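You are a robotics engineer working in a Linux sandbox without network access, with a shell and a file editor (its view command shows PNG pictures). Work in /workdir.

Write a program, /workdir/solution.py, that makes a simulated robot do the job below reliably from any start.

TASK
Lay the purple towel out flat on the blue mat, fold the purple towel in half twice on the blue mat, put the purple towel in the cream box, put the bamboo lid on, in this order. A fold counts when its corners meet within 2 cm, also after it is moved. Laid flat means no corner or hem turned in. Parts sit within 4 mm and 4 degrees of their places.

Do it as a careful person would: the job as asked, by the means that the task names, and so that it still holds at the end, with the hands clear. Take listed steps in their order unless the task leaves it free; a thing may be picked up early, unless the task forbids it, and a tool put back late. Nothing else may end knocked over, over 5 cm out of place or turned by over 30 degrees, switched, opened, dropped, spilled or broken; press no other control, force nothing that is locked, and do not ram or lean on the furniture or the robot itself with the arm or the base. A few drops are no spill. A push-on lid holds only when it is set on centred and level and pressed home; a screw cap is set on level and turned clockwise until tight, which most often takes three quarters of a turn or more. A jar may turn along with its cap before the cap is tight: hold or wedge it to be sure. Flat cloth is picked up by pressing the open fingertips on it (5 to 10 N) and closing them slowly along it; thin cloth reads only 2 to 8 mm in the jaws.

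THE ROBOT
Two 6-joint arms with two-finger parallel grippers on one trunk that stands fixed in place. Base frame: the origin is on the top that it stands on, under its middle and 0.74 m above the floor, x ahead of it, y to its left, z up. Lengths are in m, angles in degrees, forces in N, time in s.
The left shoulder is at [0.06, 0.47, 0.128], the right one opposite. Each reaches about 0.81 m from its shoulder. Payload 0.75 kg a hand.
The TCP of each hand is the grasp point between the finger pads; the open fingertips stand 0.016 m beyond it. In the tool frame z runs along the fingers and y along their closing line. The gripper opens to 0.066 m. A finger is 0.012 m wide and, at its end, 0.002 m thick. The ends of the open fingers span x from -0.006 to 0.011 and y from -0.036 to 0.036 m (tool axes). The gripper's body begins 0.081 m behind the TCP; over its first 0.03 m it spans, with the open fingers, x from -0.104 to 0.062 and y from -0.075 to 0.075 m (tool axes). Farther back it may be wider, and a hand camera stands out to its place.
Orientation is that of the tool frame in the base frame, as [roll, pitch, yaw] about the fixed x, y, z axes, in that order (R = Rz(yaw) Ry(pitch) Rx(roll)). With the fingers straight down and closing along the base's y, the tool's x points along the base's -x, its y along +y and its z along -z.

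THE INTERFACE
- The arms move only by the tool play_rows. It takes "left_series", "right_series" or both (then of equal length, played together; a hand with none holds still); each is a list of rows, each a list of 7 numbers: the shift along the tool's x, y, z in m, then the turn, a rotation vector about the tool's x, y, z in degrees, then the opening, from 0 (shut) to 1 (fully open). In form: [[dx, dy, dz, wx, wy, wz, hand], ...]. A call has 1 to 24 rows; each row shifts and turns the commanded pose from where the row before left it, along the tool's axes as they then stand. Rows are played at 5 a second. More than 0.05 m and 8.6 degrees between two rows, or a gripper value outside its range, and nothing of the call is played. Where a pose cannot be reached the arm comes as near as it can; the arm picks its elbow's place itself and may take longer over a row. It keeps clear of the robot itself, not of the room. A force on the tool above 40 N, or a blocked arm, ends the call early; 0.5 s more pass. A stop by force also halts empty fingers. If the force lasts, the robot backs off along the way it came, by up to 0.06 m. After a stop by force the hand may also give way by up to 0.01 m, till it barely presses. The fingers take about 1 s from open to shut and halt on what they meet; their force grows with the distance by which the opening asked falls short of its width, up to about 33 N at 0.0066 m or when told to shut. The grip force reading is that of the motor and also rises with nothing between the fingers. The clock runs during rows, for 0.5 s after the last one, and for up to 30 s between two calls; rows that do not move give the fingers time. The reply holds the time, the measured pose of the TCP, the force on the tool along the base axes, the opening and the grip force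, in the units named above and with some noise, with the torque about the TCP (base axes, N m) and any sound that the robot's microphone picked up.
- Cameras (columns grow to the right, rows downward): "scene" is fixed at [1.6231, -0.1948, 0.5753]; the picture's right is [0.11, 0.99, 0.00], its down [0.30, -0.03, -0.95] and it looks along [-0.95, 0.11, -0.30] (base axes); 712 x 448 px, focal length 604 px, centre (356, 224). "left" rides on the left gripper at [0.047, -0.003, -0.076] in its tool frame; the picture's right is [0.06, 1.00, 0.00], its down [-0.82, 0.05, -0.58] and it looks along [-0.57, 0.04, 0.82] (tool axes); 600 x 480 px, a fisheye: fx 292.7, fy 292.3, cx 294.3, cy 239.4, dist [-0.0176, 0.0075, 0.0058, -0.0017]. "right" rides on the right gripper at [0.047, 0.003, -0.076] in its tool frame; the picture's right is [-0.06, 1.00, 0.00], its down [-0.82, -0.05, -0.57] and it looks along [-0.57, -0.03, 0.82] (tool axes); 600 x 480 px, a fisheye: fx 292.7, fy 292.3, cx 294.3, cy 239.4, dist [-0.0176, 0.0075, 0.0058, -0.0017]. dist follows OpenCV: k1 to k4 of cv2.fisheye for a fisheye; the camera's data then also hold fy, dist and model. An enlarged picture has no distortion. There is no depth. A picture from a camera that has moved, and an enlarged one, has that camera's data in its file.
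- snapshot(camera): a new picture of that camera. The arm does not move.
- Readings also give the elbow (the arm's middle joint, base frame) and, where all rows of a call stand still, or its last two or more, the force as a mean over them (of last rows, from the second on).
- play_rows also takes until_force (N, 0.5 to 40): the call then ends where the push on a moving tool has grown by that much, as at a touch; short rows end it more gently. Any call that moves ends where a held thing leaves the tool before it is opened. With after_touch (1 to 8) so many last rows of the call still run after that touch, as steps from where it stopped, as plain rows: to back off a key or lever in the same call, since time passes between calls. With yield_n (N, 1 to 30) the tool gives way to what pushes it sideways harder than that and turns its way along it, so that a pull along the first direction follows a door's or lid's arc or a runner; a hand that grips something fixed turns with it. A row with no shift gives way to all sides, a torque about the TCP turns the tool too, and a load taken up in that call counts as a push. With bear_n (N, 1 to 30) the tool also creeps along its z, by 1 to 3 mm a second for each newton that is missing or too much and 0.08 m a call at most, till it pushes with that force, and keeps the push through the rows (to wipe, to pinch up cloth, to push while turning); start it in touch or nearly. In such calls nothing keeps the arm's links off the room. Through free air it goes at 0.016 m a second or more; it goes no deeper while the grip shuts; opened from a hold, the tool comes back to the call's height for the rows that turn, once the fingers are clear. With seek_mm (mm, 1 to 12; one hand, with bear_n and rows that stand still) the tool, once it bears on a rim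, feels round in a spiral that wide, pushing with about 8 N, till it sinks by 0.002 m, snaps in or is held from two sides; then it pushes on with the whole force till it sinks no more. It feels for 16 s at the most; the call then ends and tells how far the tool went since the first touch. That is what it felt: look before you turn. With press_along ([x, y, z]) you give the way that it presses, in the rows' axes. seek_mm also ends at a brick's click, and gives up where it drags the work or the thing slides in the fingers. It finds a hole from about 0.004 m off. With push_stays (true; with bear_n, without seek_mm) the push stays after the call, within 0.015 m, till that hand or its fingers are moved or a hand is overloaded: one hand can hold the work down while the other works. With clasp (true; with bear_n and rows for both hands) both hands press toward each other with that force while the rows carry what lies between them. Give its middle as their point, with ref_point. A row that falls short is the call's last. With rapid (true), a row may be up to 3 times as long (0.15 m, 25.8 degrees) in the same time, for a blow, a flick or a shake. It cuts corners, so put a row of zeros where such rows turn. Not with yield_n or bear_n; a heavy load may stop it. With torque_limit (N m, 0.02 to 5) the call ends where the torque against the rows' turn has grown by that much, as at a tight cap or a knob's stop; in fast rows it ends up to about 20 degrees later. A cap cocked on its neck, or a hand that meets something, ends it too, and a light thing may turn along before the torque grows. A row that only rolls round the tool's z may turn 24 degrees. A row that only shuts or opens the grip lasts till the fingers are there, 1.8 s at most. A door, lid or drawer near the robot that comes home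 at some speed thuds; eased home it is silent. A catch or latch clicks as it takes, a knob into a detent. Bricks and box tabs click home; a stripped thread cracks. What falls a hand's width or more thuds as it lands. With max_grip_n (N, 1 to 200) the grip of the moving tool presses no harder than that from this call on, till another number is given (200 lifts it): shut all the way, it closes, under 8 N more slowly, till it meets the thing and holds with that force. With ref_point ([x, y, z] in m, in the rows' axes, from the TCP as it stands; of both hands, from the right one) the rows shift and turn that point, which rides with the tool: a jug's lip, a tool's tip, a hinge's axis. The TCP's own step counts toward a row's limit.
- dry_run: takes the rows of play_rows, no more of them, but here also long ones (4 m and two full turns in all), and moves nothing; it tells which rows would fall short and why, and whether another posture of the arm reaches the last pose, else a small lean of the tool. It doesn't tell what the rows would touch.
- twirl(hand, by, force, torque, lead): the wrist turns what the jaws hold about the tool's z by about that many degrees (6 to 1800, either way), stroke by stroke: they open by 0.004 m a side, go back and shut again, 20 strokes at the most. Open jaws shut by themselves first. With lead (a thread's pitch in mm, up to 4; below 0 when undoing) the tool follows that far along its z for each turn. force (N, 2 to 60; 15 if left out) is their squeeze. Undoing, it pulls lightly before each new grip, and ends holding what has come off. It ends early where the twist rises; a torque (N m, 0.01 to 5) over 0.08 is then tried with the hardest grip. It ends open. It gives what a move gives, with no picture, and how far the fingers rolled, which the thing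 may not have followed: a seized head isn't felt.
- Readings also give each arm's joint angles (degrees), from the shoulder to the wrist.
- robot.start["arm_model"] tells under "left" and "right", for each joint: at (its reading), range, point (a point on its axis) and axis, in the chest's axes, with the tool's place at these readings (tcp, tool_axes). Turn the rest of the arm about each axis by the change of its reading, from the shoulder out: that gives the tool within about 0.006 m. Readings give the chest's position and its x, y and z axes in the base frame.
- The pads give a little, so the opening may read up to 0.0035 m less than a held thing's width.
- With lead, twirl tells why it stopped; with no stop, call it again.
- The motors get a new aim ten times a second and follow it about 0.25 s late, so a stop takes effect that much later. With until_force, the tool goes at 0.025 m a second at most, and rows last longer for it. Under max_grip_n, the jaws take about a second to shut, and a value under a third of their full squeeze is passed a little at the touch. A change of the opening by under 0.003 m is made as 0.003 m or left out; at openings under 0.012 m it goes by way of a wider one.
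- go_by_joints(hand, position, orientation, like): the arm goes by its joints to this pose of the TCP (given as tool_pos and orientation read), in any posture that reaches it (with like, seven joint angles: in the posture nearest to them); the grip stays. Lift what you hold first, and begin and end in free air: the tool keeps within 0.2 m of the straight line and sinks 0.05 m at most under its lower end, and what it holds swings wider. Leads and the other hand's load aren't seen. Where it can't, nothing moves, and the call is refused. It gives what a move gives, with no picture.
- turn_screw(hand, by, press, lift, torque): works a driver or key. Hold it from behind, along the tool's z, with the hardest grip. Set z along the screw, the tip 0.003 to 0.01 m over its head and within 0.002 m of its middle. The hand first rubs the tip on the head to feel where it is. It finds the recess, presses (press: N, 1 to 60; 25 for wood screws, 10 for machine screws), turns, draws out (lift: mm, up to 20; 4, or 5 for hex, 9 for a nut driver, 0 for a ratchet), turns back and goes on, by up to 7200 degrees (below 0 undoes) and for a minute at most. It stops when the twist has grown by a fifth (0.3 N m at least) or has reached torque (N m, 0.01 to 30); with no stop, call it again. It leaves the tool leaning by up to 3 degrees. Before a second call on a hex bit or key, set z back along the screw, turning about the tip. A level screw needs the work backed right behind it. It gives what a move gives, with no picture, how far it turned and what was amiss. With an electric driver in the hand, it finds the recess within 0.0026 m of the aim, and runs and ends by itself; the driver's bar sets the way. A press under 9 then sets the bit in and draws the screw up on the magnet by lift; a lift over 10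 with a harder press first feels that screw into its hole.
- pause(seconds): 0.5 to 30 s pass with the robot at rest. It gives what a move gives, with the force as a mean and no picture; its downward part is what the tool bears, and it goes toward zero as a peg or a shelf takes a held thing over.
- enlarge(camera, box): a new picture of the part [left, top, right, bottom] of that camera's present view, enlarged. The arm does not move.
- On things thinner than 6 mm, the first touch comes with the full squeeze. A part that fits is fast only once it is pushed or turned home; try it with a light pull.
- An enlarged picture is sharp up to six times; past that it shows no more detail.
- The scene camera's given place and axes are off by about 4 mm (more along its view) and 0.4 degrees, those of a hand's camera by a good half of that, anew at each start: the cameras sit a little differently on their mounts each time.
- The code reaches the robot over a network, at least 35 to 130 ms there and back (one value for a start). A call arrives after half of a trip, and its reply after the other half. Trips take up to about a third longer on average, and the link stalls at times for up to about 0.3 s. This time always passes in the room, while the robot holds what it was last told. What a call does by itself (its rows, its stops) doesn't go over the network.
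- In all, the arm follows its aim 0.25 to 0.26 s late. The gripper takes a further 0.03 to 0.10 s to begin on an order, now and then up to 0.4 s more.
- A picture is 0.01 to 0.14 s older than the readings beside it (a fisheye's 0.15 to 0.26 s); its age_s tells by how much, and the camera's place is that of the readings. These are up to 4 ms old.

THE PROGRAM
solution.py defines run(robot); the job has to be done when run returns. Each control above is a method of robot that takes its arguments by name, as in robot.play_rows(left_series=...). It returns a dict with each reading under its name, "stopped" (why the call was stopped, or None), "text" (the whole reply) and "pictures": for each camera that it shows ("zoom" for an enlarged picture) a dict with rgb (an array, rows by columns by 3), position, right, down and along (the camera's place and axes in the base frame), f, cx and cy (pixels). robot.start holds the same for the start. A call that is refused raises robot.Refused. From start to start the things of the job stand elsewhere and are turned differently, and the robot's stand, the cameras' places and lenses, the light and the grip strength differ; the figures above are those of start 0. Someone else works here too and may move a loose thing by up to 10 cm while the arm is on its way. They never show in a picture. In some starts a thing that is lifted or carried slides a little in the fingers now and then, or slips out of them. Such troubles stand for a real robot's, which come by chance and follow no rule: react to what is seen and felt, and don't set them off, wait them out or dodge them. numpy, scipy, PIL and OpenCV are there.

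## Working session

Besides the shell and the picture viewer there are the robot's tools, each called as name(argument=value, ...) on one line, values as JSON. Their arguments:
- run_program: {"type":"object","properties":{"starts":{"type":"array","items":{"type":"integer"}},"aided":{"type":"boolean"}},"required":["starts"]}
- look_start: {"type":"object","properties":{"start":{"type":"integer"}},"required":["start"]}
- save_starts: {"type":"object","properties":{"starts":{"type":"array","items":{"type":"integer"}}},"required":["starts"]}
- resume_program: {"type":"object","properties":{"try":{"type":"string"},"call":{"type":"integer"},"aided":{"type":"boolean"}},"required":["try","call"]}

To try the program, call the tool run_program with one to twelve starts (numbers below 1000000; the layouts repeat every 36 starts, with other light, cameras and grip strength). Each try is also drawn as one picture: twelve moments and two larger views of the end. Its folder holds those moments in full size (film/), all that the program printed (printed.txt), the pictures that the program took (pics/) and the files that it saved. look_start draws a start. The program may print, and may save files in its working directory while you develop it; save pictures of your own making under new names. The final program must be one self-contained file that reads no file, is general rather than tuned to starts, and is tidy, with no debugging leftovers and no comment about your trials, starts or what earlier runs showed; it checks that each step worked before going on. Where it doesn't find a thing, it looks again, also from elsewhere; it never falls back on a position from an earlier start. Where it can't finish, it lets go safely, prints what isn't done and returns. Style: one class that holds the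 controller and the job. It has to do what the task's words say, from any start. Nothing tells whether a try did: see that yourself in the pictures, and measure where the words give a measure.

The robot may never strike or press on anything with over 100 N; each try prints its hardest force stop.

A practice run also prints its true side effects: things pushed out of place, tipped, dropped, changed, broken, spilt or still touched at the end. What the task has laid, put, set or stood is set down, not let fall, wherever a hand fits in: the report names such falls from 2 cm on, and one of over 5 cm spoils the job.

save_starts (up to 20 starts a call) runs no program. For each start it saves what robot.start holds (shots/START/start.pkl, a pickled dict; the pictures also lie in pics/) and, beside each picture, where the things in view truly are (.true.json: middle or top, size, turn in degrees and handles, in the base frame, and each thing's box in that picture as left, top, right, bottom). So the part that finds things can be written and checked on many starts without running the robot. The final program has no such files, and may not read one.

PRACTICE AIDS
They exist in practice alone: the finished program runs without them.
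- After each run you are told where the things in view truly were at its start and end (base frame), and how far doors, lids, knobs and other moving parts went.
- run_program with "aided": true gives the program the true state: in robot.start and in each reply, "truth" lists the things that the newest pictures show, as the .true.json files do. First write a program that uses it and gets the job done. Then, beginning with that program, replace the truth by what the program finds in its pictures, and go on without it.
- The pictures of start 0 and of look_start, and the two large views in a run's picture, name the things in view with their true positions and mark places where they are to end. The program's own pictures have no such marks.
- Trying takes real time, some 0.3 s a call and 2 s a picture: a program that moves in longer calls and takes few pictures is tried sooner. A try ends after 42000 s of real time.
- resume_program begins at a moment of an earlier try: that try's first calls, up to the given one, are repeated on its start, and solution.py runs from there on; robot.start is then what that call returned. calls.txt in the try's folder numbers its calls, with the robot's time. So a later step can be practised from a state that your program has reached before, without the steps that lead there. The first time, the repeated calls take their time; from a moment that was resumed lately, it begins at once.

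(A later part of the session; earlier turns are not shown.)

```bash
cd /workdir; sed -n 1,330p dev/job.py
```

```text
class TowelJob:
    """Spreads the towel, folds it twice, puts it in the box and closes the box."""

    def __init__(self, robot):
        self.robot = robot
        self.reading = robot.start
        self.offsets = {hand: np.zeros(9) for hand in HANDS}
        self.doubt = {hand: np.diag(OFFSET_SPREAD**2) for hand in HANDS}
        self.mat_doubt = np.diag([0.025, 0.025, 0, 0, 0, 0])**2
        self.mounts = {hand: [] for hand in HANDS}
        self.cast = {}
        self.grip = {hand: 1.0 for hand in HANDS}
        self.holding = set()
        self.mat = self.box = self.lid = self.load_at = None
        self.knob_offset = 0.0
        self.just_moved = False
        self.tried_tips = []
        self.area_before = 0.0
        self.undone = ["lay the towel flat", "fold it once", "fold it twice", "put it in the box", "put the lid on"]

    def run(self):
        steps = list(self.undone)
        try:
            self.find_mat()
            self.pack_towel(steps)
            self.close_box()
            self.undone = []
        except (Setback, self.robot.Refused) as problem:
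            print(f"Stopped: {problem}.")
        self.recover()
        print("Not done: " + ", ".join(self.undone) + "." if self.undone else "The job is done.")

    # ------------------------------------------------------------ moving

    def pose(self, hand):
        """The hand's pose: its reading, corrected by the joints' offsets."""
        tcp, axes = read_pose(self.reading, hand)
        error = error_model(hand, tcp, axes) @ self.offsets[hand]
        axes = rotation(error[3:]) @ axes
        return pose_of(hand, tcp + error[:3] + TCP_TO_TIP * axes[:, 2], axes)

    def aim(self, hand, pose):
        axes = axes_of(pose)
        tcp = pose[:3] - TCP_TO_TIP * axes[:, 2]
        error = np.zeros(6)
        for _ in range(2):
            error = error_model(hand, tcp - error[:3], rotation(-error[3:]) @ axes) @ self.offsets[hand]
        return with_sag(hand, tcp - error[:3], rotation(-error[3:]) @ axes)

    def play(self, paths, **options):
        """One call through poses that have the grip as a seventh number."""
        series = {}
        for hand, path in paths.items():
            tcp, axes = self.aim(hand, self.pose(hand))
            rows = series[hand + "_series"] = []
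            for pose in path:
                next_tcp, next_axes = self.aim(hand, pose)
                spin = Rotation.from_matrix(axes.T @ next_axes).as_rotvec(degrees=True)
                rows.append([float(value) for value in (*(next_tcp - tcp) @ axes, *spin, np.clip(pose[6], 0, 1))])
                tcp, axes = next_tcp, next_axes
            self.grip[hand] = rows[-1][6]
        self.reading, self.just_moved = self.robot.play_rows(**series, **options), True
        if "right" in self.holding:
            self.load_at = self.pose("right")
        stopped = self.reading["stopped"]
        if stopped and "left the tool" not in stopped:
            raise Setback(stopped)
        lost = {hand for hand in self.holding if self.reading[hand + "_opening"] < 0.0012}
        if lost:
            self.holding -= lost
            raise Setback("the load slipped out of the fingers")

    def plan(self, ways, grip, step):
        last = {hand: np.append(self.pose(hand), self.grip[hand] if grip is None else grip) for hand in ways}
        paths = {hand: [] for hand in ways}
        for goals in zip(*ways.values()):
            goals = {hand: np.append(goal[:6], last[hand][6]) for hand, goal in zip(ways, goals)}
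            changes = [goals[hand] - last[hand] for hand in ways]
            count = 1 + int(max(max(np.linalg.norm(change[:3]) / step,
                                    (abs(change[3]) + np.linalg.norm(change[4:6])) / 8) for change in changes))
            for hand in ways:
                paths[hand] += list(np.linspace(last[hand], goals[hand], count + 1)[1:])
            last = goals
        return {hand: np.array(path) for hand, path in paths.items()}

    def move(self, ways, grip=None, step=0.04):
        """Lead each hand through its list of poses; the hands pass their waypoints together."""
        failures = 0
        while len(next(iter(ways.values()))):
            paths = self.plan(ways, grip, step)
            self.play({hand: path[:24] for hand, path in paths.items()})
            gaps = np.max([np.linalg.norm((path[:24, :6] - self.pose(hand)) * np.repeat([1, 0.002], 3), axis=1)
                           for hand, path in paths.items()], axis=0)
            arrived = gaps[-1] < 0.03 and not self.reading["stopped"]
            failures += not arrived
            if failures > 3:
                raise Setback("a hand does not get to its place")
            done = len(gaps) if arrived else min(gaps.argmin() + 1, len(gaps) - 1)
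            ways = {hand: path[done:] for hand, path in paths.items()}

    def settle(self, goals, within=0.0025):
        """Go to the poses, and again while the joints' friction leaves a hand short of its own."""
        for _ in range(3):
            self.move({hand: [goal] for hand, goal in goals.items()})
            if all(np.linalg.norm((self.pose(hand) - goal)[:3]) < within for hand, goal in goals.items()):
                break

    def travel(self, goals, grip=1.0):
        """Take empty hands to their poses, above all that stands on the table; an idle hand goes aside."""
        ways = {}
        for hand in HANDS:
            if hand in goals or hand not in self.holding:
                now, goal = self.pose(hand), goals[hand] if hand in goals else posture(hand, *PARKING[hand])
                ends = [pose if pose[2] > CLEAR_HEIGHT else posture(hand, pose[:2], CLEAR_HEIGHT, pose[3]) for pose in (now, goal)]
                if hand in goals or np.linalg.norm((now - goal)[:3]) > 0.03:
                    ways[hand] = [*ends, goal]
        for hand, other in (HANDS, HANDS[::-1]):
            if len(ways) == 2 and np.linalg.norm((self.pose(hand) - ways[other][-1])[:2]) < 0.22:
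                self.move({hand: ways.pop(hand)}, grip)
        if ways:
            self.move(ways, grip)

    def release(self, hands, grip, retreat=(0.0, 0.0, 0.05)):
        self.holding -= set(hands)
        self.play({hand: [[*self.pose(hand), grip]] for hand in hands})
        self.move({hand: [self.pose(hand) + [*retreat, 0, 0, 0]] for hand in hands})

    def recover(self):
        """Set down what the hands still hold, open them and take them out of the way."""
        for step in (self.set_down, lambda: self.travel({})):
            try:
                step()
            except (Setback, self.robot.Refused) as problem:
                print(f"While clearing the hands: {problem}.")
                self.holding.clear()

    def set_down(self):
        if self.holding and self.lid is not None:
            self.put_lid_back()
        elif self.holding:
            ways = {}
            for hand in self.holding:
                now = self.pose(hand)
                y = np.clip(now[1], *self.mat[1] + ([0.16, 0.25] if hand == "left" else [-0.11, -0.08]))
                x = self.mat[0] + (0.07 if now[0] < self.mat[0] else -0.1)
                ways[hand] = [posture(hand, (now[0], y), max(now[2], 0.08), now[3]), posture(hand, (x, y), 0.03, now[3])]
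            self.move(ways)
            self.release(list(ways), 0.7)

    # ------------------------------------------------------------ looking

    def picture(self, camera):
        """Pictures lag behind the readings, so the arms come to rest first."""
        if self.just_moved:
            self.reading, self.just_moved = self.robot.pause(seconds=0.5), False
        picture = self.robot.snapshot(camera=camera)["pictures"][camera]
        if camera not in self.cast:
            self.cast[camera] = colour_cast(make_view(picture))
        return make_view(picture, self.cast[camera])

    def look(self, hand, by_mat=True):
        """A picture of the hand's camera. The mat's lines in it tell the camera's place and the joints' offsets."""
        view = self.picture(hand)
        tcp, axes = read_pose(self.reading, hand)
        if self.reading[hand + "_opening"] > 0.0655 and tcp[2] > 0.2:
            shift = mount_shift(view, tcp, axes)
            if shift is not None:
                self.mounts[hand].append(shift)
        if self.mounts[hand]:
            view.at = view.at + axes @ np.median(self.mounts[hand], axis=0)
        model, doubt = error_model(hand, tcp, axes), self.doubt[hand]
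        error, variance = model @ self.offsets[hand], model @ doubt @ model.T + np.diag(PLAY_SPREAD**2) + self.mat_doubt
        fit = fit_to_mat(view, tcp, error, variance, self.mat) if by_mat else None
        view.exact = fit is not None
        if view.exact:
            gain = doubt @ model.T @ np.linalg.inv(variance)
            self.offsets[hand] = self.offsets[hand] + gain @ (fit[0] - error)
            self.doubt[hand] = doubt - gain @ (variance - fit[1]) @ gain.T
            mat_error = self.mat_doubt @ np.linalg.solve(variance, fit[0] - error)
            self.mat[:2] -= mat_error[:2]
            error, self.mat_doubt = fit[0] - mat_error, np.zeros((6, 6))
        return move_view(view, tcp, error)

    def find_mat(self):
        """Find the mat with the scene camera, and tie both hands' readings to it."""
        for _ in range(3):
            view = self.picture("scene")
            plan = from_above(view, mat_mask(view).astype(np.float32) - table_mask(view), 0.0, 2)
            self.mat, score = match_rectangle(plan, MAT_HALF, (0.2, 0.4, -0.4), WORKTOP, 0.0)
            if score > 0.35:
                break
            self.travel({})
        else:
            raise Setback("the mat is not in sight")
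        loose = list(HANDS)
        for offset, height in (((-0.08, 0.0), 0.29), ((-0.02, 0.02), 0.24), ((-0.12, -0.02), 0.2)):
            sides = {"left": (0, 0.16), "right": (0, -0.19)}
            self.travel({hand: posture(hand, self.mat[:2] + offset + sides[hand], height, 0) for hand in HANDS})
            for hand in list(loose):
                if self.look(hand).exact:
                    loose.remove(hand)
            if not loose:
                return
        raise Setback("a hand's camera does not make out the mat")

    def towel_spots(self):
        """Places to look for the towel: where the scene camera shows it, then all along the table."""
        view = self.picture("scene")
        mask = morph(from_above(view, towel_mask(view, 0.3), 0.01) > 0.5, cv2.MORPH_CLOSE, 9) & WORKTOP
        count, labels, stats, _ = cv2.connectedComponentsWithStats(mask.astype(np.uint8))
        spots = [self.mat[:2] + [0, side] for side in (0.0, 0.3, -0.3)]
        if count > 1 and stats[1:, 4].max() * CELL**2 > 0.004:
            spots.insert(0, PLAN[labels == 1 + stats[1:, 4].argmax()].mean(0))
        return spots

    def hand_for(self, spot):
        return "left" if spot[1] > self.mat[1] - MAT_HALF[1] + 0.05 else "right"

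    def survey(self, height):
        """The towel's outline and creases, seen from as many places as it takes."""
        for spot in self.towel_spots():
            aims, views = {self.hand_for(spot): spot - [0.04, 0]}, []
            if abs(spot[1] - self.mat[1]) < 0.15:
                aims = {"left": spot + [-0.06, 0.13], "right": spot + [-0.06, -0.13]}
            while len(views) < 5:
                self.travel({hand: posture(hand, np.maximum(aim, [0.2, -1]), 0, 0, standoff=0.32) for hand, aim in aims.items()})
                views += [self.look(hand) for hand in aims]
                towel = outline_of(views, height)
                if towel is None or towel.unseen.sum() < 8:
                    break
                unseen = towel.points[towel.unseen]
                missing = unseen[cKDTree([view.at[:2] for view in views]).query(unseen)[0].argmax()]
                aims = {self.hand_for(missing): missing}
            if towel is not None:
                towel.creases = max((creases_of(view, height) for view in views), key=len)
                return towel
        raise Setback("the towel is not in sight")

    def find_case(self, places, height, weights, refine, where, by_mat):
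        """The pose of the box or the lid, seen from straight above it by the right hand."""
        for place in places:
            for _ in range(3):
                spot = place[:2] - 0.02 * heading(place[2])
                self.travel({"right": posture("right", spot, 0.255 + height, place[2])})
                view = self.look("right", by_mat)
                plan = from_above(view, np.where(in_sight(view), warmth(view) - 0.1, 0), height, 2)
                found, score = match_rectangle(np.where(where[::2, ::2], plan, -0.14), CASE_HALF, weights, where & WORKTOP, place[2])
                if score < 0.05:
                    break
                if np.linalg.norm(found[:2] - place[:2]) > 0.035:
                    found[2] = place[2] + np.clip(found[2] - place[2], -25, 25)
                elif abs(found[2] - place[2]) < 12:
                    pose, hits = refine(view, np.array([*found[:2], height, found[2], 0, 0]))
                    if np.sort(hits)[1] > 0.5:
                        return pose, view
                place = found
        raise Setback("the box or the lid is not in sight")

    def places(self, known, sides):
        """Where to look for a thing (x, y, yaw): where it was last seen, then at these distances from the mat."""
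        return ([] if known is None else [known[[0, 1, 3]]]) + [np.array([0.33, self.mat[1] + side, 0]) for side in sides]

    def find_box(self):
        self.box, view = self.find_case(self.places(self.box, (-0.36, -0.52, -0.2)), RIM_HEIGHT, (-0.6, 1.6, -1), fit_box,
                                        PLAN[..., 1] < self.mat[1] + MAT_HALF[1], True)
        return view

    def lid_on_box(self):
        return self.lid is not None and depth_in(self.box, self.load_at[:2]) > -0.02

    def find_lid(self):
        if self.lid_on_box():
            places, height, where = self.places(self.load_at, (-0.36,)), RIM_HEIGHT + PLATE, depth_in(self.box, PLAN) > -0.15
        else:
            places, height, where = self.places(self.lid, (-0.58, -0.42, -0.2)), PLUG + PLATE, depth_in(self.box, PLAN) < 0
        return self.find_case(places, height, (0.6, 0.4, -1), fit_lid, where, False)[0]

    def box_moved(self, before):
        """Whether the box's foot, as the scene camera sees it, has changed since an earlier picture."""
        now = self.picture("scene")
        toward = (PLAN - self.box[:2]) @ unit(now.at[:2] - self.box[:2])
        band = (np.abs(depth_in(self.box, PLAN)) < 0.035) & (toward > 0.02)
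        if self.lid is not None:
            band &= depth_in(self.lid, PLAN) < -0.04
        for view in (before, now):
            band &= from_above(view, in_sight(view) & ~morph(towel_mask(view, 0.2), cv2.MORPH_DILATE, 7)) > 0.99
        change = np.abs(from_above(now, warmth(now)) - from_above(before, warmth(before)))[band]
        return band.any() and np.mean(change > 0.1) > 0.1

    # ------------------------------------------------------------ the towel

    def pack_towel(self, steps):
        """Look at the towel, take the step that its state calls for, and so on until it lies in the box."""
        self.find_box()
        folds = -1
        for _ in range(30):
            towel = self.survey(LAYER * 2**max(folds + 1, 0))
            folds = self.progress(towel, folds)
            self.undone = steps[folds + 1:]
            try:
                (self.spread, self.fold_across, self.fold_along, self.put_in_box)[folds + 1](towel)
                if folds == 2:
                    self.undone = steps[-1:]
                    return
            except Setback as problem:
                print(f"Trying again: {problem}.")
                self.recover()
        raise Setback("the towel does not come to lie as it should")

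    def progress(self, towel, folds):
        """The number of good folds that the towel now has, at most one more than before; -1 unless it is flat."""
        quad, _ = quad_of(towel)
        overhang = (np.abs(quad - self.mat[:2]) - MAT_HALF).max()
        for count in range(min(folds + 1, 2), 0, -1):
            if lies_folded(towel, count) and (overhang < 0.04 or count == 2):
                return count
        square = abs(bearing(quad[1] - quad[0]) - 90) < 8
        return 0 if lies_flat(towel) and overhang < 0.004 and square and quad[:, 0].min() > 0.17 else -1

    def pinch(self, towel, spots, grip, layers=1, tilt=0.0):
        """Press the open fingertips on the cloth and close them. Spots: a hand's place and yaw."""
        def pose(hand, height):
            spot, yaw = spots[hand]
            return swung(hand, posture(hand, spot, height, level_yaw(hand, spot, yaw), True), across(heading(yaw)) * tilt)

        hands, top = list(spots), LAYER * layers
        self.travel({hand: pose(hand, 0.05 + top) for hand in hands}, grip)
        for hand in hands:
```

```bash
cd /workdir; sed -n 330,630p dev/job.py
```

```text
        for hand in hands:
            near = outline_of([self.look(hand)], top)
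            shift = near and shift_between(towel, near, spots[hand][0])
            if shift is None:
                raise Setback("the towel is not where it was")
            spots[hand] = (spots[hand][0] + shift, spots[hand][1])
        self.settle({hand: pose(hand, 0.012 + top) for hand in hands}, 0.003)
        self.move({hand: [pose(hand, 0.003 + 0.5 * top)] for hand in hands})
        rows = [grip] * (4 if layers == 1 else 6) + [0]
        self.play({hand: [[*self.pose(hand), row] for row in rows] for hand in hands}, bear_n=5 if layers == 1 else 6)
        self.holding |= set(hands)
        self.move({hand: [pose(hand, 0.04 + top)] for hand in hands}, grip=0)

    def pinch_edge(self, towel, left, right, way):
        """Take a long edge by its two ends; way is 1 for the far edge and -1 for the near one."""
        along = unit(right - left)
        inward = -way * across(along)
        self.pinch(towel, {"left": (left + EDGE_INSET * along + EDGE_BITE * inward, bearing(along)),
                           "right": (right - EDGE_INSET * along + EDGE_BITE * inward, bearing(-along))}, EDGE_GRIP)

    def pair(self, way, y, gap, yaws=(-90, 90)):
        """Poses for both hands, a gap apart, along a list of (x, height)."""
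        return {hand: [posture(hand, (x, y + side * gap / 2), height, yaw, height < 0.015) for x, height in way]
                for hand, side, yaw in zip(HANDS, (1, -1), yaws)}

    def towel_place(self):
        """Where the flat towel is to lie: the x of its near edge and the y of its middle."""
        box_edge = self.box[1] + np.abs(turn(self.box[3])[1, :2]) @ CASE_HALF
        right = max(-0.07, box_edge + 0.03, self.mat[1] - MAT_HALF[1] + 0.025)
        right = min(right, self.mat[1] + MAT_HALF[1] - 0.014 - TOWEL_LENGTH)
        return np.clip(0.2, self.mat[0] - 0.168, self.mat[0] - 0.14), right + TOWEL_LENGTH / 2

    def spread(self, towel):
        """Lay the towel out by a long edge if one lies open; else lay it down by its diagonal, which opens one."""
        edges = open_edges(towel)
        if self.hand_for(towel.points.mean(0)) == "right":
            self.fetch(towel)
        elif edges and towel.area > min(1.05 * self.area_before, 0.85 * TOWEL_LENGTH * TOWEL_WIDTH):
            self.area_before = towel.area
            self.lay_out(towel, *min(edges, key=lambda edge: edge[0])[1:])
        else:
            self.area_before = 0.0
            yaw = self.hang_by_tip(towel)
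            self.take_tail()
            self.lay_by_diagonal(yaw)

    def lay_out(self, towel, left, right, way):
        """Hang the towel by a long edge and draw it down on the mat, outward (way 1) or inward (-1)."""
        self.pinch_edge(towel, left, right, way)
        near, y = self.towel_place()
        gap = min(np.linalg.norm(right - left) + 0.007, TOWEL_LENGTH) - 2 * EDGE_INSET
        end = near + TOWEL_WIDTH / 2 + way * (TOWEL_WIDTH / 2 - HELD_HEM)
        start = np.clip(end - way * 0.35, 0.13, 0.55)
        self.move(self.pair([((left[0] + right[0] + 2 * start) / 4, 0.23), (start, 0.32)], y, gap))
        curve = ((0.265, 0.24), (0.18, 0.19), (0.088, 0.115), (0.02, 0.04), (0.0, 0.012))
        self.move(self.pair([(end - way * rest, height) for rest, height in curve], y, gap))
        self.release(HANDS, 0.5, (0, 0, 0.08))

    def fetch(self, towel):
        """Bring the towel onto the mat from where only the right hand gets at it."""
        self.find_box()
        spot, yaw = towel.points.mean(0), self.box[3]
        if depth_in(self.box, spot) > -0.05:
            local = np.clip((spot - self.box[:2]) @ turn(yaw)[:2, :2], -CASE_HALF + [0.03, 0.07], CASE_HALF - [0.03, 0.07])
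            spot = self.box[:2] + turn(yaw)[:2, :2] @ local
        self.travel({"right": posture("right", spot, 0.075, yaw)})
        self.play({"right": [[*self.pose("right"), row] for row in [1] * 23 + [0]]}, bear_n=5)
        self.holding.add("right")
        self.move({"right": [posture("right", spot, 0.42, yaw), posture("right", self.mat[:2] + [-0.05, 0.0], 0.4, 40)]}, grip=0)
        self.set_down()

    def hang_by_tip(self, towel):
        """Lift the towel by its sharpest tip, and trail its lowest corner out on the mat; gives the hand's yaw.

        That corner flares toward the side of the fingers where the cloth lay, so this side has to trail."""
        def merit(corner):
            tried = sum(np.linalg.norm(corner.at - tip) < 0.12 for tip in self.tried_tips[-2:])
            stretch = max(np.linalg.norm(corner.at - SHOULDER["left"][:2]) - 0.55, 0)
            return corner.sharpness - 0.3 * corner.inward[0] - tried - 5 * stretch

        tips = [corner for corner in corners_of(towel) if np.linalg.norm(corner.at - SHOULDER["left"][:2]) > 0.17]
        far = SimpleNamespace(at=towel.points[towel.points[:, 0].argmax()], inward=np.array([-1.0, 0.0]))
        tip = max(tips, key=merit, default=far)
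        self.tried_tips.append(tip.at)
        yaw = wrap(bearing(tip.inward), 180)
        self.pinch(towel, {"left": (tip.at + 0.022 * tip.inward, yaw)}, 1.0)
        hold = -90 if heading(yaw) @ tip.inward > 0 else 85
        lifted = (self.pose("left")[:2] + [0.3, 0.3]) / 2
        self.move({"left": [posture("left", lifted, 0.3, (yaw + hold) / 2),
                            *(posture("left", (0.27, y), 0.49, hold) for y in (0.22, 0.13, 0.04))]})
        length = hanging_length(self.picture("scene"), self.pose("left")[:3])
        if length < 0.36:
            self.move({"left": [posture("left", (0.29, y), height, hold) for y, height in ((0.1, 0.4), (0.16, 0.3), (0.42, 0.04))]})
            self.release(["left"], 0.7)
            raise Setback("the towel did not hang by a corner")
        trail = ((0.07, -0.02), (0.13, 0.005), (0.2, 0.04), (0.28, 0.11), (0.34, 0.18))
        self.move({"left": [posture("left", (0.27, y), length - drop, hold) for y, drop in trail]})
        return hold

    def take_tail(self):
        """With the right hand, take the corner that lies opposite the held one."""
        for attempt in range(3):
            self.travel({"right": posture("right", (0.25, -0.01), 0.17, 80)})
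            tail = outline_of([self.look("right")], LAYER)
            if tail is None or tail.points[:, 1].min() > 0.21:
                raise Setback("the towel's free corner has not trailed out")
            tip = tail.points[tail.points[:, 1].argmin()]
            inward = unit(self.pose("left")[:2] - tip)
            try:
                self.pinch(tail, {"right": (tip + (0.025 + 0.005 * attempt) * inward, bearing(inward))}, 1.0)
                return
            except Setback:
                if "left" not in self.holding or attempt == 2:
                    raise

    def lay_by_diagonal(self, yaw):
        """Lay the doubled towel down with a brisk start, so that both hanging corners trail."""
        y, yaws = self.towel_place()[1] + 0.035, (yaw, 90)
        self.move(self.pair([(0.28, 0.27)], y, 0.36, yaws))
        self.move(self.pair([(0.18, 0.3), (0.14, 0.275)], y, 0.405, yaws))
        sweep = ((0.22, 0.235), (0.28, 0.18), (0.32, 0.13), (0.35, 0.09), (0.375, 0.06), (0.4, 0.04), (0.42, 0.025), (0.435, 0.02))
        self.play({hand: [[*pose, 0] for pose in way] for hand, way in self.pair(sweep, y, 0.405, yaws).items()}, rapid=True)
        self.release(HANDS, 0.6, (0, 0, 0.07))

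    def fold_across(self, towel):
        """Fold the far edge onto the near one, with a hand at either corner."""
        def arc(stages):
            return {hand: [swung(hand, posture(hand, starts[hand] + share * (goals[hand] - starts[hand]), height, yaws[hand]), lean * outward)
                           for share, height, lean in stages] for hand in HANDS}

        near_right, near_left, far_left, far_right = quad_of(towel)[0]
        self.pinch_edge(towel, far_left, far_right, 1)
        starts = {hand: self.pose(hand)[:2] for hand in HANDS}
        along = unit(near_right - near_left)
        outward = across(along)
        yaws = {"left": bearing(along), "right": bearing(-along)}
        corners = {"left": near_left + 0.018 * outward, "right": near_right + 0.018 * outward}
        offsets = {hand: HELD_HEM * outward + (0.007 + side * EDGE_INSET) * along for hand, side in zip(HANDS, (1, -1))}
        goals = {hand: corners[hand] + offsets[hand] for hand in HANDS}
        try:
            self.move(arc([(0.2, 0.06, 0), (0.6, 0.07, 5)]))
            for hand in HANDS:
                goals[hand] = corner_near(self.look(hand), corners[hand], LAYER) + offsets[hand]
            self.move(arc([(0.8, 0.052, 24)]))
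            self.settle({hand: way[0] for hand, way in arc([(1, 0.02, 30)]).items()}, 0.006)
        except Setback:
            back = {hand: way for hand, way in arc([(0.5, 0.09, 0), (-0.08, 0.02, 0)]).items() if hand in self.holding}
            if back:
                self.move(back)
                self.release(list(back), 0.5)
            raise
        self.release(HANDS, 0.4, (*-0.02 * outward, 0.04))

    def fold_along(self, towel):
        """Fold the left end onto the right one, having drawn the towel clear of the box if need be."""
        near_right, near_left, far_left, far_right = quad_of(towel)[0]
        along = unit(near_right + far_right - near_left - far_left)
        outward, yaw = across(along), bearing(across(along))
        start = near_left + STACK_INSET * unit(far_left - near_left) + EDGE_BITE * along
        room = -depth_in(self.box, near_right + np.outer([0.03, 0.09], outward)).max()
        draw = np.clip(0.045 - room, 0, 0.06)
        self.pinch(towel, {"left": (start, yaw)}, EDGE_GRIP, 2, -6)
        corner = near_right - (0.018 + draw) * along
        if draw > 0:
            start = start - draw * along
            self.move({"left": [posture("left", start, 0.04, yaw)]})
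        goal = corner + STACK_INSET * outward - 0.037 * along
        self.move({"left": [posture("left", start + share * (goal - start), height, yaw)
                            for share, height in ((0.12, 0.06), (0.3, 0.11), (0.62, 0.12))]})
        goal += corner_near(self.look("left"), corner, 2 * LAYER) - corner
        self.move({"left": [posture("left", goal - back * along, height, yaw) for back, height in ((0.06, 0.08), (0.02, 0.045))]})
        self.settle({"left": posture("left", goal, 0.028, yaw)})
        self.release(["left"], 0.4, (*0.015 * along, 0.047))

    def put_in_box(self, towel):
        """Lift the folded towel by its open end and lay it in the box, the closed end first."""
        def lay_down(middle, yaw, stages):
            way = heading(yaw)
            self.move({"right": [posture("right", middle + 0.006 * across(way) + ahead * way, height, yaw - 90) for ahead, height in stages]})

        near_right, near_left, far_left, far_right = quad = quad_of(towel)[0]
        inward = unit(near_left + far_left - near_right - far_right)
        yaw = bearing(inward) - 90
        spot = near_right + STACK_INSET * unit(far_right - near_right) + STACK_BITE * inward
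        self.find_box()
        before = self.picture("scene")
        self.pinch(towel, {"right": (spot, yaw)}, STACK_GRIP, 4, 12)
        self.move({"right": [posture("right", spot + ahead * inward, height, yaw) for ahead, height in ((0.02, 0.08), (0.07, 0.16), (0.05, 0.25))]})
        stages = [(0.075, 0.25), (0.075, 0.18), (0.052, 0.148), (-0.002, 0.09), (-0.027, 0.037)]
        for part in (stages[:2], stages[2:4]):
            lay_down(self.box[:2], self.box[3], part)
            if self.box_moved(before):
                lay_down(self.box[:2], self.box[3], stages[:1])
                lay_down(quad.mean(0), yaw + 90, stages)
                self.release(["right"], 0.4)
                raise Setback("the box was moved")
        lay_down(self.box[:2], self.box[3], stages[4:])
        self.release(["right"], 0.4, (*-0.005 * heading(self.box[3]), 0.06))
        view = self.find_box()
        towel = outline_of([view], 0.004 + 4 * LAYER)
        if towel is None or depth_in(self.box, towel.points).min() < -0.002:
            raise Setback("the towel does not lie inside the box")
        if (np.abs(quad_of(towel)[1] - [*FOLDED[2][::-1]] * 2) > 0.022).any():
            raise Setback("the folds came apart in the box")

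    # ------------------------------------------------------------ the lid

    def close_box(self):
        for _ in range(5):
            try:
                if self.lid_on_box():
                    self.grip_knob(self.find_lid())
                    self.put_lid_back()
                self.put_lid_on()
                return
            except Setback as problem:
                print(f"Trying again: {problem}.")
                self.recover()
        raise Setback("the lid does not go on")

    def put_lid_on(self):
        """Measure the box from close above it, fetch the lid, seat it, and check it from the same place."""
        self.find_box()
        over_box = posture("right", self.box[:2], LID_CARRY, self.box[3])
        self.travel({"right": over_box})
        self.box, hits = fit_box(self.look("right"), self.box, 2.0)
        if np.sort(hits)[1] < 0.3:
            raise Setback("the box is not where it was")
        before = self.picture("scene")
        self.lid = self.grip_knob(self.find_lid())
        self.move({"right": [self.lid + [0, 0, LID_CARRY - self.lid[2], 0, 0, 0], over_box]})
        seated = self.box + [0, 0, PLATE, 0, 0, 0]
        seat = self.held_lid()(seated)
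        if self.box_moved(before):
            raise Setback("the box was moved")
        self.settle({"right": seat + [0, 0, PLUG + 0.007, 0, 0, 0]}, 0.002)
        downhill = np.zeros(2)
        for _ in range(4):
            self.work_in(0.006 * downhill, seat[2])
            self.move({"right": [over_box]}, grip=1.0)
            lid, hits = fit_lid(self.look("right", False), seated)
            off = lid - seated
            if np.sort(hits)[1] < 0.3:
                break
            if off[2] < 0.0025 and np.linalg.norm(off[4:]) < 1.0:
                return
            downhill = -unit(off[4:])
            self.grip_knob(lid)
            seat[2] = seated[2] + KNOB_GRIP
        raise Setback("the lid did not sink into its seat")

    def grip_knob(self, lid):
        """Take the lid by its knob; gives the lid's pose as seen from close by."""
        self.travel({"right": lid + [0, 0, 0.055, 0, 0, 0]})
        lid, hits = fit_lid(self.look("right", False), lid)
        if np.sort(hits)[1] < 0.3:
            raise Setback("the lid is not where it was")
        self.settle({"right": lid + [0, 0, KNOB_GRIP, 0, 0, 0]})
        self.knob_offset = (lid - self.pose("right"))[:2] @ heading(lid[3])
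        self.play({"right": [[*self.pose("right"), 0]]})
        if not 0.015 < self.reading["right_opening"] < 0.034:
            self.release(["right"], 1.0)
            raise Setback("the fingers missed the knob")
        self.holding.add("right")
        return lid

    def held_lid(self):
        """A function that gives the hand's pose for a pose of the lid, as the lid now sits in the fingers."""
        view, hand = self.look("right", False), self.pose("right")
        guess = hand + [*self.knob_offset * heading(hand[3]), -KNOB_GRIP, 0, 0, 0]
        lid, hits = fit_rectangle(view, view.red - view.blue, CASE_HALF, guess,
                                  np.array([0.001, 0.001, 0.005, 3, 4, 4]), (0.025, 0.01, 0.004), 0.02)
        if np.sort(hits)[1] < 0.1:
            raise Setback("the lid cannot be made out in the hand")
        offset, twist = (hand - lid)[:3] @ axes_of(lid), axes_of(lid).T @ axes_of(hand)
        return lambda goal: pose_of("right", goal[:3] + axes_of(goal) @ offset, axes_of(goal) @ twist)

    def work_in(self, shift, height):
        """Circle the lid under a light push until its plug sinks into the box, and let go of it."""
        for radius in (0.008, 0.013):
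            circle = [shift + radius * heading(self.box[3] + angle) for angle in range(0, 421, 30)]
            here = self.pose("right")
            self.play({"right": [[*(here + [*spot, 0, 0, 0, 0]), 0] for spot in [(0, 0)] * 5 + circle + [shift] * 3]}, bear_n=3)
            if abs(self.pose("right")[2] - height) < 0.005:
                self.release(["right"], 0.6, (0, 0, 0.035))
                return
        raise Setback("the lid does not find its seat")

    def put_lid_back(self):
        now = self.pose("right")
        above = np.array([*now[:2], LID_CARRY, now[3], 0, 0]), self.lid + [0, 0, LID_CARRY - self.lid[2], 0, 0, 0]
        self.move({"right": [*above, self.lid + [0, 0, 0.03, 0, 0, 0]]})
        self.settle({"right": self.lid + [0, 0, KNOB_GRIP + 0.002, 0, 0, 0]}, 0.004)
        self.release(["right"], 0.6)


def run(robot):
    TowelJob(robot).run()
```

```bash
cd /workdir; cat dev/devjob.py; echo ------; cat dev/x_stack.py; echo ------; cat dev/x_stack_body.py; echo -----; cat dev/variants.json; echo; echo -----; cat dev/t_st.py; echo ----; cat dev/tools.py; cat dev/sum.sh; cat dev/t_fold.py
```

```text
import os, sys, time, pickle, re, traceback
np.set_printoptions(precision=4, suppress=True, linewidth=220)
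START = int(re.search(r'start(\d+)', os.getcwd()).group(1))
LOG = open('log.txt', 'w', buffering=1)
def say(*a): print(*a, file=LOG)
_print = print
def print(*a, **k):
    _print(*a, **k)
    if 'file' not in k: _print('PRINT', *a, file=LOG)
def r3(a, n=3): return np.round(np.asarray(a, float), n).tolist()
CAP = 450
class Spy:
    def __init__(s, robot, n=0):
        s._r = robot; s.start = robot.start; s.Refused = robot.Refused; s.n = n; s.truth = robot.start.get('truth'); s.calls = []; s.t = robot.start.get('t', 0); s.known = {}; s.lidlog = False
    def __getattr__(s, name):
        def f(**k):
            t = time.time()
            if s.t > CAP: raise KeyboardInterrupt('cap')
            try: r = getattr(s._r, name)(**k)
            except s.Refused as e:
                say('REFUSED', name, e); raise
            s.n += 1; s.t = r.get('t', s.t)
            if r.get('truth'):
                s.truth = r['truth']
                for th in r['truth']: s.known[th['name']] = th
            s.calls.append((name, k, {a: b for a, b in r.items() if a not in ('pictures', 'text')} | {'offsets': dict(s.job.offsets)}))
            if name == 'play_rows' and s.lidlog:
                say('      lid', *[(t['centre'], t['yaw'], t['tilt']) for t in r.get('truth') or [] if t['name'] in ('bamboo lid', 'cream box') and 'centre' in t])
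            if name == 'play_rows':
                hs = [h for h in HANDS if h + '_series' in k]
                say(f'    #{s.n} t{r["t"]} w{time.time()-t:.0f} n{len(k[hs[0]+"_series"])}', *[f"|{h[0]} {r[h+'_tool_pos']} {r[h+'_orientation']} F{r[h+'_contact_force']} o{r[h+'_opening']} g{r[h+'_finger_force']}" for h in hs], (r['stopped'] or '')[:90],
                    *[l[:200] for l in r['text'].split('\n') if 'reach' in l or 'sound' in l or 'hear' in l])
            return r
        return f
class Dev(TowelJob):
    def __init__(s, robot, n=0):
        super().__init__(Spy(robot, n)); s.views = []; s.notes = []; s.robot.job = s
    def err(s, h): return error_model(h, *read_pose(s.reading, h)) @ s.offsets[h]
    def tw(s):
        t = s.robot.known.get('purple towel')
        return '' if t is None else f"corners {r3(t['own_corners'])} open {t.get('lies_open')}"
    def picture(s, camera):
        v = super().picture(camera)
        if camera == 'scene':
            say(f'    #{s.robot.n} scene v{len(s.views)}'); s.keep('scene', v)
        return v
    def look(s, hand, *a, **k):
        t = time.process_time()
        v = super().look(hand, *a, **k)
        say(f'    #{s.robot.n} look', hand, f'v{len(s.views)}', v.exact, (s.err(hand)[:3] * 1000).round(1), np.degrees(s.err(hand)[3:]).round(1), 'th', r3(np.degrees(s.offsets[hand][:6]),1), r3(s.offsets[hand][6:]*1000,0), 'pose', s.pose(hand).round(3), f'cpu {time.process_time()-t:.1f}')
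        s.keep(hand, v); return v
    def keep(s, name, v):
        s.views.append(dict(name=name, call=s.robot.n, step=getattr(s, '_step', ''), rgb=v.rgb, at=v.at.copy(), axes=v.axes, focal=v.focal, centre=v.centre, fisheye=v.fisheye, cast=s.cast.get(name, (0, 0)), truth=s.robot.truth,
                            poses={h: s.pose(h) for h in HANDS}, mat=None if s.mat is None else s.mat.copy(), box=s.box, reading={a: b for a, b in s.reading.items() if a not in ('pictures', 'text')}, error={h: s.err(h) for h in HANDS}, offsets=dict(s.offsets)))
    def state(s): return {k: v for k, v in vars(s).items() if k not in ('robot', 'views', 'reading', 'notes')}
    def progress(s, towel, *a):
        r = super().progress(towel, *a)
        quad, sides = quad_of(towel)
        say('  PROGRESS', a, '->', r, 'quad', r3(quad), 'sides', r3(sides), 'area', round(towel.area, 4), 'unseen', int(towel.unseen.sum()), 'creases', len(towel.creases), 'flaws', r3([c.flaw for c in corners_of(towel)], 1))
        say('  TRUTH', s.tw())
        s.notes.append(('towel', s.robot.n, len(s.views), towel, r))
        return r
    def box_moved(s, before):
        r = super().box_moved(before); say('  MOVED?', r, [(t['centre'], t['yaw']) for n, t in s.robot.known.items() if n == 'cream box']); return r
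    def save(s): pickle.dump((s.views, s.robot.calls), open('log.pkl', 'wb')); pickle.dump(s.notes, open('notes.pkl', 'wb'))
def _logged(name):
    def f(s, *a, **k):
        say(f'STEP {name} at #{s.robot.n} t{s.robot.t} v{len(s.views)}')
        os.makedirs('states', exist_ok=True); pickle.dump((s.state(), a), open(f'states/{s.robot.n}_{name}.pkl', 'wb'))
        before, s._step = getattr(s, '_step', ''), name
        s.robot.lidlog |= name == 'grip_knob'
        try: return getattr(TowelJob, name)(s, *a, **k)
        except Setback as e:
            say(f'SETBACK in {name}: {e}'); raise
        finally:
            s._step = before
            if name in ('find_box', 'put_lid_on', 'grip_knob', 'work_in'):
                say('  BOX', r3(s.box, 4) if s.box is not None else None, 'lid', r3(s.lid, 4) if s.lid is not None else None, [(n, {k: v for k, v in t.items() if k in ('centre', 'middle', 'turn', 'turn_deg', 'yaw', 'tilt')}) for n, t in s.robot.known.items() if n in ('cream box', 'bamboo lid')])
            if name == 'put_in_box': say('  INBOX', s.tw())
            if name in ('spread', 'fold_across', 'fold_along', 'put_in_box', 'put_lid_on'): s.save()
    return f
for _n in 'find_mat find_box survey spread fetch hang_by_tip take_tail lay_by_diagonal lay_out fold_across fold_along put_in_box put_lid_on grip_knob work_in put_lid_back recover'.split():
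    if hasattr(TowelJob, _n): setattr(Dev, _n, _logged(_n))
_fit_rectangle = fit_rectangle
def fit_rectangle(view, image, half, pose, *a):
    p, h = _fit_rectangle(view, image, half, pose, *a); say('      fit', r3(p[:3], 4), r3(p[3:], 2), r3(h, 2)); return p, h
def run(robot):
    j = Dev(robot)
    try: experiment(j)
    except (Exception, KeyboardInterrupt):
        traceback.print_exc(limit=-3); traceback.print_exc(file=LOG)
    say('END', j.robot.t); j.save()
def experiment(j): j.run()
------

import json
def experiment(j):
    k = int(open('/workdir/dev/k.txt').read()); open('/workdir/dev/k.txt', 'w').write(str(k + 1))
    P = json.load(open('/workdir/dev/variants.json')); P = P['base'] | P['list'][k]
    f = sorted(__import__('glob').glob(f'/workdir/runs/{P["run"][str(START)]:03d}_start{START}/states/*_put_in_box.pkl'))[0]
    st, a = pickle.load(open(f, 'rb')); vars(j).update(st); j.mat_doubt = np.zeros((6, 6)); towel = a[0]
    def report(name, look=True):
        if look: j.look('right', False)
        c = np.array(j.robot.known['purple towel']['own_corners'])
        say('RESULT', k, name, 'o', round(j.reading['right_opening'] * 1000, 1), 'tip', r3(j.pose('right')[:3] * 1000, 0), str((c * 1000).round().astype(int).tolist()).replace(', ', ' '))
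        return c
    exec(open('/workdir/dev/x_stack_body.py').read(), globals() | locals())
------
near_right, near_left, far_left, far_right = quad = quad_of(towel)[0]
inward = unit(near_left + far_left - near_right - far_right); side = -across(inward)
yaw = bearing(inward) - 90
w, t = P['w'], P['t']
def at(outer, z, t, w):
    """pose with the outer fingertip at this place"""
    return np.array([*(outer + w / 2 * np.cos(np.radians(t)) * inward), z + w / 2 * np.sin(np.radians(t)), yaw, *(t * inward)])
outer = near_right + P['inset'] * unit(far_right - near_right) - P['out'] * inward
g = w / FULL_OPENING
j.travel({'right': at(outer, 0.06, t, w)}, g)
near = outline_of([j.look('right')], 0.022); outer = outer + shift_between(towel, near, outer)
j.settle({'right': at(outer, 0.02, t, w)}, 0.003)
j.move({'right': [at(outer, 0.003, t, w)]})
report('down', False)
if P['mode'] == 'bear':
    j.play({'right': [[*j.pose('right'), row] for row in [g] * 6 + [0]]}, bear_n=P['f'])
else:
    j.play({'right': [[*j.pose('right'), g]] * 6}, bear_n=P['f'])
    report('pressed', False)
    now = j.pose('right'); z0 = now[2] - w / 2 * np.sin(np.radians(t))
    rows = []
    for s in np.linspace(0, 1, 9)[1:]:
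        ww = w + s * (0.012 - w)
        rows.append([*at(outer + s * P['slide'] * inward, z0 - 0.001 + max(s - P['late'], 0) / (1 - P['late']) * P['rise'], t + s * (P['t2'] - t), ww), ww / FULL_OPENING])
    j.play({'right': rows + [[*rows[-1][:6], 0]]})
j.holding.add('right')
report('pinched')
spot = j.pose('right')[:2]; tl = P['carry']
def held(p, z, yaw, tl): return swung('right', posture('right', p, z, yaw), across(heading(yaw)) * tl)
j.move({'right': [held(spot + a * inward, z, yaw, tl) for a, z in ((0.0, 0.04), (0.02, 0.08), (0.07, 0.16), (0.05, 0.25))]}, grip=0)
report('lifted')
way = heading(j.box[3]); lat = (0.071 - P['inset']) * 0.55
j.move({'right': [held(j.box[:2] + lat * across(way) + a * way, z, j.box[3] - 90, tl) for a, z in P['stages']]})
report('low')
j.release(['right'], P['open'], (*P['back'] * way, 0.06))
j.travel({'right': posture('right', j.box[:2] - 0.06 * way, 0.17, j.box[3])})
c = report('end')
b = [x for x in j.robot.truth if x['name'] == 'cream box' and 'centre' in x][0]
loc = (c[:, :2] - b['centre'][:2]) @ turn(j.box[3])[:2, :2]
say('FINAL', k, {a: b for a, b in P.items() if a not in ('run',) and a in json.load(open('/workdir/dev/variants.json'))['list'][k]}, str(np.c_[loc * 1000, c[:, 2] * 1000].round().astype(int).tolist()).replace(', ', ' '), 'spread', round(1000 * np.linalg.norm(loc[:, None] - loc, axis=-1).max()), 'top', j.robot.known['purple towel']['top_z'])
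-----
{"base": {"run": {"33": 15}, "w": 0.066, "t": 12, "inset": 0.06, "out": 0.012, "f": 6, "mode": "bear", "carry": 0, "open": 0.4, "back": -0.005, "slide": 0.02, "rise": 0.0, "late": 0.3, "t2": 12, "stages": [[0.075, 0.25], [0.075, 0.18], [0.052, 0.148], [-0.002, 0.09], [-0.027, 0.037]]}, "list": [{"t": 21}, {"t": 21, "out": 0.028}, {"w": 0.05, "t": 30, "out": 0.008}, {"t": 21, "inset": 0.11}]}
-----
exec(open('/workdir/dev/tools.py').read())
ims=[]
for n in sys.argv[1:]:
    V,C=load(runs(n)[0]); 
    for l in open(runs(n)[0]+'/log.txt'):
        if re.search('RESULT|FINAL|Error|REFUSED',l): print(l.strip()[:200])
    for e in V[1:4]: ims.append(label(cv2.resize(e['rgb'][30:330,130:480],(350,300)),n))
    ims.append(cv2.resize(V[-1]['rgb'][0:400,70:537],(350,300),interpolation=cv2.INTER_AREA))
sheet(ims,4)
----
exec(open('/workdir/dev/core.py').read())
exec('def sheet'+open('/workdir/dev/cam.py').read().split('def sheet')[1])
import pickle,glob,os,re,sys,time
np.set_printoptions(precision=4,suppress=True,linewidth=200)
def runs(n): return sorted(glob.glob(f'/workdir/runs/{int(n):03d}_*'),key=lambda s:int(re.search(r'start(\d+)',s).group(1)))
def load(d): return pickle.load(open(d+'/log.pkl','rb'))
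def toview(e):
    pic=dict(rgb=e['rgb'],position=e['at'],right=e['axes'][:,0],down=e['axes'][:,1],along=e['axes'][:,2],f=e['focal'][0],fy=e['focal'][1],cx=e['centre'][0],cy=e['centre'][1])
    if e['fisheye'] is not None: pic.update(model='fisheye',dist=e['fisheye'])
    return make_view(pic,e['cast'])
def label(im,t):
    im=np.ascontiguousarray(im); cv2.putText(im,str(t),(4,16),0,.55,(0,0,0),3); cv2.putText(im,str(t),(4,16),0,.55,(255,255,0),1); return im
def topv(v,x0=.08,x1=.6,y0=-.2,y1=.62,res=.0015,z=.003,img=None):
    X,Y=np.meshgrid(np.arange(x0,x1,res),np.arange(y0,y1,res),indexing='ij')
    return sample(v.rgb if img is None else img,project(v,np.stack([X,Y,0*X+z],-1))).astype(np.uint8)
def crop(v,c=(.33,.2,.15),half=.36,size=(400,300)):
    q=project(v,np.array(c)); s=half*v.focal[0]/np.linalg.norm(v.at-c)
    k=size[0]/(2*s); M=np.array([[k,0,size[0]/2-k*q[0]],[0,k,size[1]/2-k*q[1]]])
    return cv2.warpAffine(v.rgb,M,size,flags=cv2.INTER_CUBIC)
def tcorners(e):
    t=[t for t in (e['truth'] or []) if t['name']=='purple towel']
    return np.array(t[0]['own_corners']) if t else None
exec(open('/workdir/dev/sight.py').read())
def L(n,s): return load(f'/workdir/runs/{n:03d}_start{s}')
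def tr(e,name):
    t=[t for t in (e['truth'] or []) if t['name']==name]
    return t[-1] if t else None
def show(V,idx,cols=3,size=None):
    sheet([label(V[i]['rgb'].copy() if size is None else cv2.resize(V[i]['rgb'],size,interpolation=cv2.INTER_AREA),f"{i} {V[i]['name']} {V[i].get('step','')}") for i in idx],cols)
def draw(v,pose,half=CASE_HALF,im=None,col=(255,0,0)):
    im=v.rgb.copy() if im is None else im
    t=np.linspace(-1,1,33); o=np.ones_like(t)
    P=np.concatenate([np.stack(p,-1) for p in ((o,t),(-o,t),(t,o),(t,-o))])*half
    for q in project(v,pose[:3]+P@axes_of(pose)[:,:2].T): cv2.circle(im,(int(round(q[0])),int(round(q[1]))),1,col,-1)
    return im
#!/bin/bash
for d in /workdir/runs/$(printf %03d $1)_start${2:-*}; do echo "== $d"; grep -E "^STEP (hang|take_tail|lay|fold|put|fetch)|SETBACK|PRINT|END|Error|Traceback|REFUSED" $d/log.txt | sed -E 's/STEP (\w+) at #([0-9]+) t([0-9]+).*/\1#\2/' | cut -c1-110 | tr '\n' ' '; echo; done
exec(open('/workdir/dev/tools.py').read())
def steps(n,s):
    out=[]
    for l in open(f'/workdir/runs/{n:03d}_start{s}/log.txt'):
        m=re.match(r'STEP (\w+) at #(\d+)',l)
        if m: out.append((m.group(1),int(m.group(2))))
    return out
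def corners(c):
    t=[t for t in (c[2].get('truth') or []) if t['name']=='purple towel']
    return np.array(t[0]['own_corners']) if t else None
def tip(c,h):
    tcp,ax=read_pose(c[2],h); e=error_model(h,tcp,ax)@c[2]['offsets'][h] if 'offsets' in c[2] else np.zeros(6)
    return tcp+e[:3]+(rotation(e[3:])@ax)[:,2]*TCP_TO_TIP
def matoff(V):
    t=next(t for t in (tr(e,'blue mat') for e in V) if t); return np.r_[V[-1]['mat'][:2]-np.array(t['top'][:2]),0]
def trace(n,s,name):
    V,C=L(n,s); S=steps(n,s); off=matoff(V); base=V[0]['call']-1 if V[0]['call']>len(C) else 0
    for k,(nm,a) in enumerate(S):
        if nm!=name: continue
        b=next((x for m,x in S[k+1:] if m in ('survey','put_lid_on','recover')),len(C))
        print('--',n,s,name,a)
        for i in range(a,min(b,len(C))):
            c=C[i]
            if c[0]!='play_rows': continue
            hs=[h for h in HANDS if h+'_series' in c[1]]; P=corners(c)
            print(i+1,*[f"{h[0]}{((tip(c,h)-off)*1000).round().astype(int).tolist()} o{c[2][h+'_opening']*1000:.1f}" for h in hs],None if P is None else str((P*1000).round().astype(int).tolist()).replace(', ',' '))
if __name__=='__main__':
    for d in runs(sys.argv[1]):
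        s=int(d.split('start')[1])
        if len(sys.argv)<4 or str(s) in sys.argv[3:]: trace(int(sys.argv[1]),s,sys.argv[2])
```

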